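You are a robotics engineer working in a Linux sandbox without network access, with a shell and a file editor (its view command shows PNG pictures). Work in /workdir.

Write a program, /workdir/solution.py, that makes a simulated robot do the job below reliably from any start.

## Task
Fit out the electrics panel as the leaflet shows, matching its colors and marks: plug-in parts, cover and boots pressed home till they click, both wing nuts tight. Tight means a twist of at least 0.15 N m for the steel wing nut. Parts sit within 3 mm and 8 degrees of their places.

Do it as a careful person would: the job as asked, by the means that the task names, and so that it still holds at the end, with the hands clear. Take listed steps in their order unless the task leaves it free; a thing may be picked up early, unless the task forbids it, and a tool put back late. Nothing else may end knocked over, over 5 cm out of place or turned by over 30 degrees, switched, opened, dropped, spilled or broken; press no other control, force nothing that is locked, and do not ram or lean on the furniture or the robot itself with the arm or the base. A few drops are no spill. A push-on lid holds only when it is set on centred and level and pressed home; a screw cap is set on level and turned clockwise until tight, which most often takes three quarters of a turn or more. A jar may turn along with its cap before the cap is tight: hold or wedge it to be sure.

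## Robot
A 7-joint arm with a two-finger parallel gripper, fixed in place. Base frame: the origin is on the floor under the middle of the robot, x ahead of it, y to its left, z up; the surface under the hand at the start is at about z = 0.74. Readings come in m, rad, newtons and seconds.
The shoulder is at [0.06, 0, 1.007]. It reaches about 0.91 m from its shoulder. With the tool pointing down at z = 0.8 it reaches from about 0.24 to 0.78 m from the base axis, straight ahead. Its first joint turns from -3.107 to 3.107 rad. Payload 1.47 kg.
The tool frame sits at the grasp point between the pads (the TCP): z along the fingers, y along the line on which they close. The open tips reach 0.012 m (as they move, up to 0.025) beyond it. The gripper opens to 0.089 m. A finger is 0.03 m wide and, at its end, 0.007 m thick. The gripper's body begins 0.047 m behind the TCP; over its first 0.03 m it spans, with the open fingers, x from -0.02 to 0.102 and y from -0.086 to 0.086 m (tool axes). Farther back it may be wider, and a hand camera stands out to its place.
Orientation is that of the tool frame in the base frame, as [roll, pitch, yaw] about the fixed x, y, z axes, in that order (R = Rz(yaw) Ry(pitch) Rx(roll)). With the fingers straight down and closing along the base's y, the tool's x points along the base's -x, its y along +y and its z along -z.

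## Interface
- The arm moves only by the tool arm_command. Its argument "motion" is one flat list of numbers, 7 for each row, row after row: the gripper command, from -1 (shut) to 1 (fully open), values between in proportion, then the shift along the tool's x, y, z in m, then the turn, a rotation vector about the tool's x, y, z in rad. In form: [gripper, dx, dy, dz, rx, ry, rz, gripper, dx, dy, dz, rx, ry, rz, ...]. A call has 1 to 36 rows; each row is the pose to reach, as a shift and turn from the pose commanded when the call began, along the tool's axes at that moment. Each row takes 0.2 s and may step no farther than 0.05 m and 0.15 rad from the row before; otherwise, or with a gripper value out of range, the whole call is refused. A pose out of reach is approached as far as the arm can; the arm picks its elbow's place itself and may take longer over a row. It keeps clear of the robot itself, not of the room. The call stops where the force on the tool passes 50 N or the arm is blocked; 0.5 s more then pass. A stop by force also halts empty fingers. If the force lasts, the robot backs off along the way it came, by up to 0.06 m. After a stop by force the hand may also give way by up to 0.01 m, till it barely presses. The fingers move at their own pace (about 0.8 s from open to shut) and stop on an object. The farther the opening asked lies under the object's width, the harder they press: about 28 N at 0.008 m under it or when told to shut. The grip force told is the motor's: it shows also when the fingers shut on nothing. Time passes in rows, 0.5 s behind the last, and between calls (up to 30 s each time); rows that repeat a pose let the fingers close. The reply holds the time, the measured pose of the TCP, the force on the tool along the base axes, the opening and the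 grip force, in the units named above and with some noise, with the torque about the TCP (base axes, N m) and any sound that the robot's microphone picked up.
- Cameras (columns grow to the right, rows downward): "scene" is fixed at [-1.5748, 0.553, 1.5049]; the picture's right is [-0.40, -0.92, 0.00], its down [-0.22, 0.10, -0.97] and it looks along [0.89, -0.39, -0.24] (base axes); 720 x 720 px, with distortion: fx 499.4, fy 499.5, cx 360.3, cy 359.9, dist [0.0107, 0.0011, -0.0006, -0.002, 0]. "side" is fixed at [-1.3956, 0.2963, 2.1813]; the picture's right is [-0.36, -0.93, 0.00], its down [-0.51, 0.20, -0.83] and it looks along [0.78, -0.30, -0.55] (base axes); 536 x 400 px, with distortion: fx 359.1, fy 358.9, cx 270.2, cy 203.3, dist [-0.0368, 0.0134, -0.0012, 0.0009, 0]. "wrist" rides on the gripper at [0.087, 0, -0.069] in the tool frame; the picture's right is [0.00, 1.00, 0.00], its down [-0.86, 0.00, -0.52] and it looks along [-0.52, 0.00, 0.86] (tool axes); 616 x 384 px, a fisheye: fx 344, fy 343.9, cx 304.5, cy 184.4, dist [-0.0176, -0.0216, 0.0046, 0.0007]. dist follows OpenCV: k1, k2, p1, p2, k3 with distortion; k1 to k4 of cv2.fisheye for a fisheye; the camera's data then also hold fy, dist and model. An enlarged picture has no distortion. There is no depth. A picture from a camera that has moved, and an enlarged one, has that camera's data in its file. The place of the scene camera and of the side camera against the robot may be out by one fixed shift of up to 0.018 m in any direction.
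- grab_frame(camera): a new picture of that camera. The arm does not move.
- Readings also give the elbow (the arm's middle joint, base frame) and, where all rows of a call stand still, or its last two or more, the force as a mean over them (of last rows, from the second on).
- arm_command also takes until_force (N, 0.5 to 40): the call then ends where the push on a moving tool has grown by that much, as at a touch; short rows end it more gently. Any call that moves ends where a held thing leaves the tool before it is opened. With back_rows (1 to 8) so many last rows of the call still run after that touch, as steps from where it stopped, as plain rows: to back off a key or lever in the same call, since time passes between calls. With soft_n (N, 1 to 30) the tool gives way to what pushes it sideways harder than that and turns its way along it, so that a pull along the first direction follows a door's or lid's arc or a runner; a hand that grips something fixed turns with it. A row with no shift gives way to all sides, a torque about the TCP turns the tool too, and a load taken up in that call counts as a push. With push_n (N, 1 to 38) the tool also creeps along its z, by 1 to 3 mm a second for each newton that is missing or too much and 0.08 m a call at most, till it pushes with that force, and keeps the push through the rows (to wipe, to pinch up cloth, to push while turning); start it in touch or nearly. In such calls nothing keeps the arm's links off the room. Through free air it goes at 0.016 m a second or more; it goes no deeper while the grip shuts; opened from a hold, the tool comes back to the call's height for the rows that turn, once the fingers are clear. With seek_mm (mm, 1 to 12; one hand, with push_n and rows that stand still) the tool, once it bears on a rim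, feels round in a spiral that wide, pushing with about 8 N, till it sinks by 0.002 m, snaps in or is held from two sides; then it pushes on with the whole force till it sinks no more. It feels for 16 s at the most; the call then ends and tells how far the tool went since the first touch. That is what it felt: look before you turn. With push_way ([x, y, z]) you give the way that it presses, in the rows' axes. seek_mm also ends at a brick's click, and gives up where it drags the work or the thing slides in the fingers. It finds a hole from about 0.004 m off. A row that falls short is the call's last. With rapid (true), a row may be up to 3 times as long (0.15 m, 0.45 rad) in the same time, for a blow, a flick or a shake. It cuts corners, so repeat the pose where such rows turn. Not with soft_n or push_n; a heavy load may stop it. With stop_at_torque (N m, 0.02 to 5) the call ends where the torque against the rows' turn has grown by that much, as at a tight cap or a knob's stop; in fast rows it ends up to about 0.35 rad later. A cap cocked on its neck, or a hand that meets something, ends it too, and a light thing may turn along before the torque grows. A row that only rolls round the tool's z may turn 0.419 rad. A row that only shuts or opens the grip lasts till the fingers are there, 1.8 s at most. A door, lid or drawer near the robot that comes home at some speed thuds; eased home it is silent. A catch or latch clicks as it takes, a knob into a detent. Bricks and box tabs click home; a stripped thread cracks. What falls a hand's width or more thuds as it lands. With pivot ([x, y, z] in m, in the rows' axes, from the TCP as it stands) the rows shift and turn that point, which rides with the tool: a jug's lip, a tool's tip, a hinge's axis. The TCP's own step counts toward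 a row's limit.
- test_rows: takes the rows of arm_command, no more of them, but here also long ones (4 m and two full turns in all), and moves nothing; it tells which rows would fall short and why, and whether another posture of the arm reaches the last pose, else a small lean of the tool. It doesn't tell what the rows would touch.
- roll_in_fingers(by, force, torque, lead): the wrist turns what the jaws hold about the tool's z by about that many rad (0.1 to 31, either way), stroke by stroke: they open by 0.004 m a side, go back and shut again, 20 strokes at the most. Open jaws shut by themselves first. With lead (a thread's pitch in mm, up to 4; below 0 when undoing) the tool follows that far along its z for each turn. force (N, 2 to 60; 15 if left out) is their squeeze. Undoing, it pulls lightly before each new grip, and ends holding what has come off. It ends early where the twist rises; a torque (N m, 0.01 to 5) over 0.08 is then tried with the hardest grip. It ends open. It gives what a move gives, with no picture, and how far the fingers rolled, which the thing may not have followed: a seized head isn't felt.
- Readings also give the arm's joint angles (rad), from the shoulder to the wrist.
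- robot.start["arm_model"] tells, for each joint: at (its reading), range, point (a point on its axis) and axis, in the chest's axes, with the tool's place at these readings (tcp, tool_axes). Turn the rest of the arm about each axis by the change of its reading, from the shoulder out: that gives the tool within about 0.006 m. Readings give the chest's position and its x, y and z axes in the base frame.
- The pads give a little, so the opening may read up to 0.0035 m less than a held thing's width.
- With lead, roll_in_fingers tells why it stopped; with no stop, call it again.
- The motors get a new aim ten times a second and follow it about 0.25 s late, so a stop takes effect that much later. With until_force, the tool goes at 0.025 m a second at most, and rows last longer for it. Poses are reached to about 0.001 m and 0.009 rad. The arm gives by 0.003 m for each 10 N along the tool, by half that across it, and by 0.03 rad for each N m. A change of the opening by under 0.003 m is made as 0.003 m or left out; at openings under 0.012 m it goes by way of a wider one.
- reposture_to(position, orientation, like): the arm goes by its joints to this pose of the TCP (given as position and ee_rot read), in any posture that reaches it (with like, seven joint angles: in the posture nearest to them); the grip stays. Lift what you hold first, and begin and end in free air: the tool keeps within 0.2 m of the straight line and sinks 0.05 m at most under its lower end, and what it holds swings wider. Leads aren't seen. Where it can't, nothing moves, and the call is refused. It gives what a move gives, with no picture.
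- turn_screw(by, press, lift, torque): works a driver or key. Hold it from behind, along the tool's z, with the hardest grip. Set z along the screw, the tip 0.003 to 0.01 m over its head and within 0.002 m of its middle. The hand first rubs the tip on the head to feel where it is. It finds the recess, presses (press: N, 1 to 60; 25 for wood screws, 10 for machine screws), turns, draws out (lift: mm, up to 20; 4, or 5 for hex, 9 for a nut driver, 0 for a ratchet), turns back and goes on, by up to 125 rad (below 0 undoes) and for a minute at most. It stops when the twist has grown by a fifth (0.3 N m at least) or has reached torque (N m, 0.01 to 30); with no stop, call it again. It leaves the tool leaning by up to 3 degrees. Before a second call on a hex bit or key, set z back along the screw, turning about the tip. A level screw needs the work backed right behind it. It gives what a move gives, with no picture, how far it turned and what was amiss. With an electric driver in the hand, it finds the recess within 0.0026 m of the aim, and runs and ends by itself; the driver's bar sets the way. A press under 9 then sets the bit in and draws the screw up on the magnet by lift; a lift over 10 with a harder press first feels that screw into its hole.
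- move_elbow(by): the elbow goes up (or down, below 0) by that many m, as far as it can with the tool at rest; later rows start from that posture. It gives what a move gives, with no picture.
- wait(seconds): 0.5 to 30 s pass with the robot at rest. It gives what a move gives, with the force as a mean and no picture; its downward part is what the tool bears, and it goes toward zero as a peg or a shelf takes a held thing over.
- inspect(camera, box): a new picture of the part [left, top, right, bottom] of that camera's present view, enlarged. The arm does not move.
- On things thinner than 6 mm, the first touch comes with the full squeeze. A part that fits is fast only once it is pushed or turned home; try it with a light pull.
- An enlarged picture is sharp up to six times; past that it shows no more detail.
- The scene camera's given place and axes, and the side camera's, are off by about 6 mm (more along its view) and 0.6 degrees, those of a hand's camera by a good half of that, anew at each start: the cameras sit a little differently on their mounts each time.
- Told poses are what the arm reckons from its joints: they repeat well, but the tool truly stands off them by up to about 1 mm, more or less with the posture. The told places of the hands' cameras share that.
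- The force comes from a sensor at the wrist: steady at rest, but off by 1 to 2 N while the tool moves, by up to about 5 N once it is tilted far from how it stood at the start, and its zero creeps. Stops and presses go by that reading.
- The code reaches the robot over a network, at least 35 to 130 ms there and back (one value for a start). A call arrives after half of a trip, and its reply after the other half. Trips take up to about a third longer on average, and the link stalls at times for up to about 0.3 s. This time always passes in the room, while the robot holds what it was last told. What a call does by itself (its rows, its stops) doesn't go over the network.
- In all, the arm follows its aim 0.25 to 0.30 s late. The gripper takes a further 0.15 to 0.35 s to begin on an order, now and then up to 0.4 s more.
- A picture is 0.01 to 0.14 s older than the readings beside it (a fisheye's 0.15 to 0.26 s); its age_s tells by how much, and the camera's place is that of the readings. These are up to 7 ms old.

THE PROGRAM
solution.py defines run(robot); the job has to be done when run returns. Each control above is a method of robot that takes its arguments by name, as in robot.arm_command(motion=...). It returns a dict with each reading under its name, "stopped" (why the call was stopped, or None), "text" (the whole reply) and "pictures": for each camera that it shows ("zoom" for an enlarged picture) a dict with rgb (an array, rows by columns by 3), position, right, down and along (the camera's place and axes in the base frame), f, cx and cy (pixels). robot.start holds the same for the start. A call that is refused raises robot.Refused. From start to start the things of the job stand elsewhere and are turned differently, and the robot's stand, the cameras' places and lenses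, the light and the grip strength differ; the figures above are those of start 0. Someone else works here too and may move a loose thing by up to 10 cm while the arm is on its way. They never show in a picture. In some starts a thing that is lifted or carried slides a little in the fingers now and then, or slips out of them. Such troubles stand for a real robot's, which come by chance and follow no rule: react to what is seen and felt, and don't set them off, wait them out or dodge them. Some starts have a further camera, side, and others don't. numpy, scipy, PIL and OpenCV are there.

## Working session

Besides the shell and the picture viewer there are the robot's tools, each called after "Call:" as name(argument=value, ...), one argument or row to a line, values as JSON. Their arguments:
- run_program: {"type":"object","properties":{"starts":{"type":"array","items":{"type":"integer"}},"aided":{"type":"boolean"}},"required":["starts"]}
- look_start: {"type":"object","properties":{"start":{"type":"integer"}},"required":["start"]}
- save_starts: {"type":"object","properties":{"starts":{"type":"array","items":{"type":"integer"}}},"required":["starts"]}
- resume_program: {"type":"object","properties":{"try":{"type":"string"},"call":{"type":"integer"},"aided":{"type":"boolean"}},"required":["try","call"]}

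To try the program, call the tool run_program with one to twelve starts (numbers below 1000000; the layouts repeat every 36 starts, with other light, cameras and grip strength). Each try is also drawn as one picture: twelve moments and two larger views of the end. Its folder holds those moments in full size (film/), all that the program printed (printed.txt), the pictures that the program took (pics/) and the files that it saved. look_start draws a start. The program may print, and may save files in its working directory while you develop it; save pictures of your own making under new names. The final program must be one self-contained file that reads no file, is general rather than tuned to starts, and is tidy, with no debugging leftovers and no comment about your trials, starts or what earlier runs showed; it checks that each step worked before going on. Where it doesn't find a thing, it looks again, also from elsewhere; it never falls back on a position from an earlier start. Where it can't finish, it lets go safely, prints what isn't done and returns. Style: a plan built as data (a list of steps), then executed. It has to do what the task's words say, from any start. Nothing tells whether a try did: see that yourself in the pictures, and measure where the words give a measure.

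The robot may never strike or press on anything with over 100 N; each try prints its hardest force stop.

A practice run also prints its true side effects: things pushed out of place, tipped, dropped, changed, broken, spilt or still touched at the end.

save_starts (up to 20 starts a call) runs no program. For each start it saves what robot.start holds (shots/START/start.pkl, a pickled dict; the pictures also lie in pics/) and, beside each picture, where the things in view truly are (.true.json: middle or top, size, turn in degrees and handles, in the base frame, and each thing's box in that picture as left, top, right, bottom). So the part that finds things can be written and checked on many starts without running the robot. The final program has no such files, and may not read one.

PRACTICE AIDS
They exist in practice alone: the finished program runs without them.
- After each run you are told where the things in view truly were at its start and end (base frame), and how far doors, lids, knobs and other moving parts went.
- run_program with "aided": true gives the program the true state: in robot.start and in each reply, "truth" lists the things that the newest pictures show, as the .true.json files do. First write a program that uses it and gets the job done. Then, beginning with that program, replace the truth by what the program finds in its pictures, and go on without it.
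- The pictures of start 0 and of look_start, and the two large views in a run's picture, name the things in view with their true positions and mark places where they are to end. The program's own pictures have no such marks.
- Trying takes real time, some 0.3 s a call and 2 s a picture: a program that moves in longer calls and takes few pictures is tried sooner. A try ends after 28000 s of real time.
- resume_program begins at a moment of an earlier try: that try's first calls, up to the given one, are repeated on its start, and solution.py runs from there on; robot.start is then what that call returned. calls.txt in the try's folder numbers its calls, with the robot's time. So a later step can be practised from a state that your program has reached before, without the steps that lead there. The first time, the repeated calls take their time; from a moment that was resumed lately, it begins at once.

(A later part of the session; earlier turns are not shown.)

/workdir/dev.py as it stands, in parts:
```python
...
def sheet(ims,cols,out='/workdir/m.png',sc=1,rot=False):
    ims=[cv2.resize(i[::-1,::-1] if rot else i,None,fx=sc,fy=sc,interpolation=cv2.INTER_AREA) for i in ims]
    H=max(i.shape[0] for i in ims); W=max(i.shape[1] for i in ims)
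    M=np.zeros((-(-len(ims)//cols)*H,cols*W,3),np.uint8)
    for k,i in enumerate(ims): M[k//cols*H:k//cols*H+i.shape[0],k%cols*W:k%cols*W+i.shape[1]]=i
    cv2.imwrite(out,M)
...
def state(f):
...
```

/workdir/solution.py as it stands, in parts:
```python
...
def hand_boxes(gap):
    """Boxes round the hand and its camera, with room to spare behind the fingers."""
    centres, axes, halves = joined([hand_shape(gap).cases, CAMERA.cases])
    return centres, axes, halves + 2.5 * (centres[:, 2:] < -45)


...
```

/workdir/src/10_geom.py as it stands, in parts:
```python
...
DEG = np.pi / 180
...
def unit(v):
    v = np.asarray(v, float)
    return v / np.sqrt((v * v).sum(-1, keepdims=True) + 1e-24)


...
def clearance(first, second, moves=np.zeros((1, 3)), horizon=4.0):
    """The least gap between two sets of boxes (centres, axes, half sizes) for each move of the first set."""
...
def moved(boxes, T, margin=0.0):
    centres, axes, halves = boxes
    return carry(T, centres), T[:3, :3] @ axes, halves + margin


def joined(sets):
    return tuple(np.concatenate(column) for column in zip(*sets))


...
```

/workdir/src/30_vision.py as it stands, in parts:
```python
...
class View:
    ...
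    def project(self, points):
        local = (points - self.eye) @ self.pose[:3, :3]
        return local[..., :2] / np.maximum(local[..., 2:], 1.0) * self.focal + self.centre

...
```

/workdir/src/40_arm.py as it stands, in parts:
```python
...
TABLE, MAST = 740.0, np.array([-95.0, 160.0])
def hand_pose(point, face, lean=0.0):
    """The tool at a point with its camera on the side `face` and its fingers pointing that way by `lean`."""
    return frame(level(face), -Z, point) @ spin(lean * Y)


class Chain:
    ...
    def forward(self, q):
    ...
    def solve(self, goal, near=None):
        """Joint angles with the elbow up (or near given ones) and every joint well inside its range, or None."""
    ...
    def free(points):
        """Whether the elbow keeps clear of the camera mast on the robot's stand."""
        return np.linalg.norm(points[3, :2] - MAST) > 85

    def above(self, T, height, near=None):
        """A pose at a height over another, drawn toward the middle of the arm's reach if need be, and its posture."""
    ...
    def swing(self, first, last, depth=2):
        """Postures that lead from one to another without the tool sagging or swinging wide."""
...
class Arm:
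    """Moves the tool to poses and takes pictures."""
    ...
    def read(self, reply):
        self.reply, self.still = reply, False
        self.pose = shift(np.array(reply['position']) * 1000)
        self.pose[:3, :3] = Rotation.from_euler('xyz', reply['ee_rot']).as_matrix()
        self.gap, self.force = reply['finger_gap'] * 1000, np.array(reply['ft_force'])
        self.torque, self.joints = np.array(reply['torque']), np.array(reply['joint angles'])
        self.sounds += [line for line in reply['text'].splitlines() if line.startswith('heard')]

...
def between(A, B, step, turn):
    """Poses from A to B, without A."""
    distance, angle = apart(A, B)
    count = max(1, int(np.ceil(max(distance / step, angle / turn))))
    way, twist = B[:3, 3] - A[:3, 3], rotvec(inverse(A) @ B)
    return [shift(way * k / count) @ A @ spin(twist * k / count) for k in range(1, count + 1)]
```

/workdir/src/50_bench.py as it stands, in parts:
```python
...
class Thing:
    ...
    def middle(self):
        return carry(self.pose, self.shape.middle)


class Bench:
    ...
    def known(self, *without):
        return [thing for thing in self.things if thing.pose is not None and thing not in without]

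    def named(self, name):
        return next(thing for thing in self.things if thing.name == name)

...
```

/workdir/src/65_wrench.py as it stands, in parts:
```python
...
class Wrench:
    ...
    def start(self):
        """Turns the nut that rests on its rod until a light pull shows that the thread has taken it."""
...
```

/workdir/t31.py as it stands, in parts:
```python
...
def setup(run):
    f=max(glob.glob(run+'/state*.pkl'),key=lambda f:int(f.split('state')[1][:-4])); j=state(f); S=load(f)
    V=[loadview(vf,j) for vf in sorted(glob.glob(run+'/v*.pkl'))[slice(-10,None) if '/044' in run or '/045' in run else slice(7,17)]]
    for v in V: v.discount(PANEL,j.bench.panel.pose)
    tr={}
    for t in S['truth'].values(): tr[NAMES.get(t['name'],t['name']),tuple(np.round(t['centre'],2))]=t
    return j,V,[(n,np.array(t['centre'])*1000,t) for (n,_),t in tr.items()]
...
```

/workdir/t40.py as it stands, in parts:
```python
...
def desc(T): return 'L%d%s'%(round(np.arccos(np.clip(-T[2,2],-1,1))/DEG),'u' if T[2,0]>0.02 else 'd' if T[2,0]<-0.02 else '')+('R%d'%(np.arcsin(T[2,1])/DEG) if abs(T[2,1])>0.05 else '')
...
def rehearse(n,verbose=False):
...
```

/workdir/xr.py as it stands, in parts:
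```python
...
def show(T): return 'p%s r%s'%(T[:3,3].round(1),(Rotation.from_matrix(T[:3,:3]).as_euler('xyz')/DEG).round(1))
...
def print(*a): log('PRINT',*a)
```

```bash
cd /workdir
export OMP_NUM_THREADS=1 OPENBLAS_NUM_THREADS=1; cat > t41.py <<'E'
exec(open('t40.py').read().split("if __name__")[0])
_route=Arm.route
def route(self,goal,obstacles,load):
    try: return _route(self,goal,obstacles,load)
    except Trouble:
        chain, hand = self.chain, joined([hand_boxes(round(self.gap)), *load])
        print('ROUTE from',show(self.aim),desc(self.aim),self.joints,'to',show(goal),desc(goal),chain.solve(goal))
        for height in TABLE + np.array([0, 60, 90, 130, 180, 240, 320, 400]):
            (start, first), (end, last) = chain.above(self.aim, height, self.joints), chain.above(goal, height)
            if last is None: print('  ',height,'no last'); continue
            stops = chain.swing(first, last)
            way = [chain.forward(q) for a, b in zip([first] + stops, stops) for q in np.linspace(a, b, 2 + int(abs(b - a).max() / 0.07))]
            slants = [T for A, B in ((self.aim, start), (goal, end)) if np.linalg.norm((A - B)[:2, 3]) > 1 for T in between(A, B, 12, 1)]
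            c=[clearance(moved(hand, T), obstacles, horizon=13)[0] for T,p,_ in way]
            print('  ',height,start[:3,3].round(),end[:3,3].round(),len(stops),'mast',all(chain.free(p) for _,p,_ in way),'clear %.1f at %d/%d'%(min(c),np.argmin(c),len(c)),'slant',min([clearance(moved(hand,T),obstacles)[0] for T in slants],default=9))
        raise
Arm.route=route
for n in sys.argv[1:]: rehearse(int(n))
E
(python3 t41.py 7 8 17 34 > a1.txt 2>&1 &) ; python3 t41.py 18 24 27 > a2.txt 2>&1; sleep 5; cat a1.txt a2.txt | cut -c1-260
```

```text
ROUTE from p=[259.05 524.17 849.  ] r=[180.   10.   61.3] L10d [ 1.2   0.56 -0.    1.6   0.03  1.16  0.12] to p=[321.62 410.03 844.27] r=[-179.86   10.   -134.86] L10d [ 0.95  0.14  0.06  2.32 -0.1   0.52 -2.84]
   740.0 [259. 524. 849.] [322. 410. 844.] 1 mast True clear -4.2 at 31/44 slant 9
   800.0 [259. 524. 849.] [322. 410. 844.] 1 mast True clear -4.2 at 31/44 slant 9
   830.0 [259. 524. 849.] [322. 410. 844.] 1 mast True clear -4.2 at 31/44 slant 9
   870.0 [259. 524. 870.] [322. 410. 870.] 1 mast True clear -0.6 at 32/44 slant 9
   920.0 no last
   980.0 [259. 524. 980.] [249. 296. 980.] 1 mast True clear 13.0 at 0/44 slant -22.64765016694688
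   1060.0 [ 259.  524. 1060.] [ 241.  284. 1060.] 1 mast True clear 13.0 at 0/44 slant -22.16894432472177
   1140.0 no last
lay 7 cpu22 
   5 green fuse [  30 -162    2] r528  FAIL there is no way to gri
   13 battery [ 35 220   1] r560 0.2 w58 L10d>L10d FAIL there is no free way
ROUTE from p=[443.6  356.06 860.25] r=[179.93  -0.05  44.97] L0 [ 0.75  0.3   0.    1.98 -0.    0.86 -0.04] to p=[374.35 532.85 894.11] r=[-179.93    0.05 -135.03] L0 [ 0.97  0.57  0.1   1.47 -0.06  1.1  -2.85]
   740.0 [444. 356. 860.] [374. 533. 894.] 1 mast True clear 6.8 at 38/42 slant 9
   800.0 [444. 356. 860.] [374. 533. 894.] 1 mast True clear 6.8 at 38/42 slant 9
   830.0 [444. 356. 860.] [374. 533. 894.] 1 mast True clear 6.8 at 38/42 slant 9
   870.0 [444. 356. 870.] [374. 533. 894.] 1 mast True clear 7.6 at 38/42 slant 9
   920.0 no last
   980.0 no last
   1060.0 no last
   1140.0 no last
ROUTE from p=[275.27 433.93 912.99] r=[-179.93    0.05 -135.03] L0 [ 1.03  0.11  0.09  2.08 -0.01  0.96 -2.81] to p=[374.35 532.85 913.11] r=[-179.93    0.05 -135.03] L0 None
   740.0 no last
   800.0 no last
   830.0 no last
   870.0 no last
   920.0 no last
   980.0 no last
   1060.0 no last
   1140.0 no last
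ROUTE from p=[275.27 433.93 912.99] r=[-179.93    0.05 -135.03] L0 [ 1.03  0.11  0.09  2.08 -0.01  0.96 -2.81] to p=[374.35 532.85 913.11] r=[-179.93    0.05 -135.03] L0 None
   740.0 no last
   800.0 no last
   830.0 no last
   870.0 no last
   920.0 no last
   980.0 no last
   1060.0 no last
   1140.0 no last
lay 8 cpu10 
   15 wing nut [136 196   7] r712 2.4 w34 L20d>L70u | 0.5 w3 L0>L0 FAIL there is no free way
   18 wing nut  r0  FAIL there is no free way
   20 wing nut  r0  FAIL there is no free way
ROUTE from p=[434.03 528.88 873.38] r=[-180.     12.   -159.79] L12d [ 0.92  0.57  0.09  1.58 -0.23  0.84 -2.36] to p=[440.52 531.76 807.8 ] r=[ 180.   -20.  -168.9] L20u [ 0.84  1.22  0.1   0.57  0.12  1.62 -2.46]
   740.0 [434. 529. 873.] [441. 532. 808.] 1 mast True clear 7.0 at 0/16 slant 9
   800.0 [434. 529. 873.] [441. 532. 808.] 1 mast True clear 7.0 at 0/16 slant 9
   830.0 [434. 529. 873.] [441. 532. 830.] 1 mast True clear 7.0 at 0/18 slant 9
   870.0 [434. 529. 873.] [430. 517. 870.] 1 mast True clear -2.6 at 12/13 slant -4.0246041368517
   920.0 [434. 529. 920.] [421. 504. 920.] 1 mast True clear 13.0 at 0/12 slant -5.214257972092923
   980.0 [434. 529. 980.] [414. 495. 980.] 1 mast True clear 13.0 at 0/12 slant -4.133211953610399
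   1060.0 [ 434.  529. 1060.] [ 388.  459. 1060.] 1 mast True clear 13.0 at 0/10 slant -6.986398129270356
   1140.0 [ 434.  529. 1140.] [ 353.  410. 1140.] 1 mast True clear 13.0 at 0/7 slant -7.42043876999152
lay 17 cpu12 
   11 cover [ 177 -321    0] r769  FAIL there is no way to gri
   22 black boot [121  95   0] r656  FAIL there is no free way
ROUTE from p=[174.21 477.13 849.52] r=[-180.    10.    69.8] L10d [ 1.33  0.34 -0.    1.93  0.02  1.05  0.1 ] to p=[323.81 412.22 845.12] r=[ 179.94   10.22 -135.13] L10d [ 0.94  0.14  0.07  2.31 -0.1   0.52 -2.84]
   740.0 [174. 477. 850.] [324. 412. 845.] 1 mast True clear 0.3 at 21/43 slant 9
   800.0 [174. 477. 850.] [324. 412. 845.] 1 mast True clear 0.3 at 21/43 slant 9
   830.0 [174. 477. 850.] [324. 412. 845.] 1 mast True clear 0.3 at 21/43 slant 9
   870.0 [174. 477. 870.] [324. 412. 870.] 1 mast True clear 1.6 at 39/44 slant 9
   920.0 no last
   980.0 [174. 477. 980.] [251. 299. 980.] 1 mast True clear 13.0 at 0/43 slant -22.800269222218546
   1060.0 [ 174.  477. 1060.] [ 243.  286. 1060.] 1 mast True clear 13.0 at 0/43 slant -21.88663693115562
   1140.0 no last
lay 34 cpu11 
   13 battery [-62 246   0] r490 0.2 w58 L10d>L10d FAIL there is no free way
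ROUTE from p=[514.1  213.72 860.23] r=[-179.95    0.01 -134.76] L0 [ 0.53  0.24 -0.1   2.07  0.03  0.83  2.77] to p=[444.05 390.21 894.09] r=[-179.95    0.03 -149.76] L0 [ 0.7   0.33  0.1   1.83 -0.04  0.98 -2.85]
   740.0 [514. 214. 860.] [444. 390. 894.] 1 mast True clear 5.8 at 74/82 slant 9
   800.0 [514. 214. 860.] [444. 390. 894.] 1 mast True clear 5.8 at 74/82 slant 9
   830.0 [514. 214. 860.] [444. 390. 894.] 1 mast True clear 5.8 at 74/82 slant 9
   870.0 [514. 214. 870.] [444. 390. 894.] 1 mast True clear 6.4 at 73/82 slant 9
   920.0 no last
   980.0 no last
   1060.0 no last
   1140.0 no last
lay 18 cpu13 
   15 wing nut [-170  171    7] r317 2.9 w34 L20d>L70u | 0.5 w3 L0>L0 FAIL there is no free way
ROUTE from p=[442.01 354.64 859.95] r=[-179.95   -0.06   44.91] L0 [ 0.75  0.29  0.    1.99  0.    0.86 -0.04] to p=[372.96 531.48 894.18] r=[ 179.95    0.06 -135.09] L0 [ 0.96  0.56  0.1   1.48 -0.06  1.1  -2.85]
   740.0 [442. 355. 860.] [373. 531. 894.] 1 mast True clear 6.8 at 38/42 slant 9
   800.0 [442. 355. 860.] [373. 531. 894.] 1 mast True clear 6.8 at 38/42 slant 9
   830.0 [442. 355. 860.] [373. 531. 894.] 1 mast True clear 6.8 at 38/42 slant 9
   870.0 [442. 355. 870.] [373. 531. 894.] 1 mast True clear 7.6 at 38/42 slant 9
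   920.0 no last
   980.0 no last
   1060.0 no last
   1140.0 no last
ROUTE from p=[273.83 432.61 913.03] r=[ 179.95    0.06 -135.09] L0 [ 1.03  0.1   0.08  2.08 -0.01  0.96 -2.81] to p=[372.96 531.48 913.18] r=[ 179.95    0.06 -135.09] L0 None
   740.0 no last
   800.0 no last
   830.0 no last
   870.0 no last
   920.0 no last
   980.0 no last
   1060.0 no last
   1140.0 no last
ROUTE from p=[273.83 432.61 913.03] r=[ 179.95    0.06 -135.09] L0 [ 1.03  0.1   0.08  2.08 -0.01  0.96 -2.81] to p=[372.96 531.48 913.18] r=[ 179.95    0.06 -135.09] L0 None
   740.0 no last
   800.0 no last
   830.0 no last
   870.0 no last
   920.0 no last
   980.0 no last
   1060.0 no last
   1140.0 no last
lay 24 cpu25 
   9 blue fuse [-32   7   9] r499  FAIL there is no way to gri
   15 wing nut [-128  472    6] r666 2.4 w34 L20d>L70u | 0.5 w3 L0>L0 FAIL there is no free way
   18 wing nut  r0  FAIL there is no free way
   20 wing nut  r0  FAIL there is no free way
ROUTE from p=[109.97 681.42 810.32] r=[ 180.     10.   -123.43] L10d [ 1.43  0.8   0.12  1.38 -0.24  0.83 -2.47] to p=[353.03 441.02 790.86] r=[ 179.98    9.95 -135.11] L10d [ 0.89  0.38  0.1   2.17 -0.16  0.43 -2.81]
   740.0 [110. 681. 810.] [353. 441. 791.] 1 mast True clear -46.5 at 7/13 slant 9
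   800.0 [110. 681. 810.] [353. 441. 800.] 1 mast True clear -40.3 at 7/13 slant 9
   830.0 [110. 681. 830.] [353. 441. 830.] 1 mast True clear -16.8 at 8/13 slant 9
   870.0 no last
   920.0 no last
   980.0 no last
   1060.0 no last
   1140.0 no last
lay 27 cpu23 
   9 blue fuse [-41  47   9] r490  FAIL there is no way to gri
   12 pad [ -3 439  15] r691 0.6 w57 L10d>L10d FAIL there is no free way
```

View /workdir/start0/pics/000_side.png

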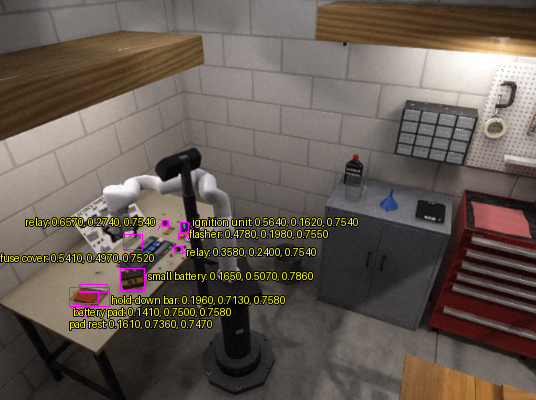

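```bash
cd /workdir; export OMP_NUM_THREADS=1 OPENBLAS_NUM_THREADS=1; cat > t42.py <<'E'
exec(open('dev.py').read())
j=state('lay/00.pkl'); c=j.arm.chain
print(c.limits.T, c.points)
for z in (15,50,100):
  print('z',z,end=': ')
  for lean in (0,5,10,15,20,30,40,50,60):
    r=max(r for r in range(600,1000,4) if c.solve(hand_pose((60+r,0,740+z),0,lean*DEG)) is not None); print(lean,r,end=' | ')
  print()
for n in range(36):
    j=state('lay/%02d.pkl'%n); b=j.bench; out=[]
    for t in b.known():
        if t.name in('leaflet','rest','cradle','panel'): continue
        m=t.middle()-(60,0,0); r=np.hypot(*m[:2])
        if r>700:
            ax=t.pose[:3,1] if t.name in('cover','rack','ignition unit') else t.pose[:3,0] if t.name in('pad','bar','battery') else t.pose[:3,2]
            out.append('%s r%.0f a%.0f'%(t.name,r,np.arccos(min(1,abs(unit(m*(1,1,0))@ax)))/DEG))
    print(n,out)
E
python3 t42.py
```

```text
[[-3.05 -2.02 -3.05 -0.05 -3.05 -1.66 -3.05]
 [ 3.05  2.06  3.05  3.16  3.05  3.11  3.05]] [[  59.9    0.  1007.2]
 [  59.9    0.  1007.2]
 [ -24.   -92.7 1272.2]
 [   7.2  -56.9 1294.6]
 [ 239.3  206.3 1281.6]
 [ 239.3  206.3 1281.6]
 [ 289.6  263.3 1184.6]]
z 15: 0 728 | 5 748 | 10 768 | 15 788 | 20 804 | 30 836 | 40 856 | 50 868 | 60 872 | 
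z 50: 0 728 | 5 748 | 10 768 | 15 788 | 20 808 | 30 840 | 40 864 | 50 876 | 60 880 | 
z 100: 0 720 | 5 744 | 10 764 | 15 784 | 20 804 | 30 840 | 40 868 | 50 884 | 60 892 | 
0 ['pad r755 a28', 'bar r729 a23', 'yellow fuse r746 a87', 'beige fuse r773 a56', 'wing nut r743 a84']
1 []
2 ['flasher r750 a21', 'blue fuse r751 a67', 'wing nut r710 a21']
3 ['pad r710 a42', 'cover r799 a24', 'flasher r731 a47', 'relay r707 a11', 'black boot r731 a90', 'blue fuse r727 a71', 'wing nut r811 a44']
4 ['pad r724 a69', 'cover r736 a8', 'relay r723 a57', 'wing nut r703 a22']
5 ['flasher r776 a53', 'relay r787 a40']
6 []
7 ['cover r756 a70']
8 ['pad r715 a42', 'wing nut r705 a26']
9 []
10 ['cover r760 a36', 'relay r756 a37', 'red boot r785 a90']
11 ['pad r705 a18', 'battery r701 a14', 'cover r782 a75', 'relay r840 a11', 'relay r726 a52', 'red fuse r762 a18', 'yellow fuse r845 a77']
12 ['pad r806 a54', 'bar r754 a50', 'cover r777 a13']
13 ['green fuse r726 a75']
14 ['pad r787 a39', 'bar r748 a35', 'wing nut r715 a10']
15 ['relay r700 a28']
16 ['pad r711 a35']
17 ['pad r704 a6', 'battery r753 a43', 'bar r714 a11', 'cover r769 a72', 'flasher r718 a84']
18 ['cover r794 a53', 'relay r770 a45']
19 ['relay r718 a1', 'yellow fuse r751 a70', 'blue fuse r713 a54']
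20 ['pad r732 a9', 'bar r726 a3', 'ignition unit r782 a32', 'cover r733 a13', 'wing nut r710 a0']
21 ['pad r742 a44', 'ignition unit r724 a25', 'cover r789 a33', 'relay r708 a78', 'relay r776 a46', 'yellow fuse r703 a8']
22 ['pad r720 a67']
23 ['ignition unit r728 a61', 'blue fuse r757 a68']
24 ['pad r740 a60', 'cover r700 a14', 'relay r753 a4']
25 ['flasher r702 a88', 'black boot r763 a90', 'wing nut r701 a57']
26 ['cover r700 a66', 'flasher r715 a19', 'green fuse r731 a5', 'yellow fuse r738 a71', 'blue fuse r763 a77']
27 ['ignition unit r803 a58', 'cover r723 a69', 'relay r753 a84', 'yellow fuse r716 a83']
28 ['ignition unit r719 a7', 'cover r754 a75', 'relay r769 a58', 'relay r818 a77', 'red boot r700 a87']
29 []
30 ['cover r806 a3', 'white fuse r751 a69']
31 []
32 ['ignition unit r788 a36', 'cover r754 a28', 'red fuse r713 a62', 'beige fuse r702 a47']
33 ['pad r726 a49']
34 ['pad r741 a48', 'cover r749 a16', 'relay r771 a27', 'black boot r704 a89']
35 ['relay r720 a28']
```

```bash
cd /workdir; cat > t43.py <<'E'
exec(open('t31.py').read().split("if __name__")[0])
ims=[]
for n,name in [(47,'blue fuse'),(57,'green fuse'),(60,'blue fuse'),(61,'red fuse'),(62,'red fuse'),(51,'red fuse'),(66,'red fuse'),(58,'beige fuse'),(41,'red fuse'),(43,'green fuse'),(59,'red fuse'),(49,'beige fuse')]:
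    run=glob.glob('runs/04[4567]_start%d'%n)[0]; j,V,tr=setup(run); t=state('lay/%02d.pkl'%(n%36)).bench.named(name); c=t.middle()
    v=min(V,key=lambda v:np.abs(v.project(c)-308).max()); x,y=v.project(c).astype(int); x=np.clip(x,90,v.rgb.shape[1]-90); y=np.clip(y,90,v.rgb.shape[0]-90)
    im=cv2.resize(np.ascontiguousarray(v.rgb[y-90:y+90,x-90:x+90,::-1]),(360,360),interpolation=cv2.INTER_CUBIC); cv2.putText(im,'%d %s'%(n%36,name),(3,20),0,0.6,(0,255,255),2); ims.append(im)
sheet(ims,4)
E
python3 t43.py
```

```text
(no output)
```

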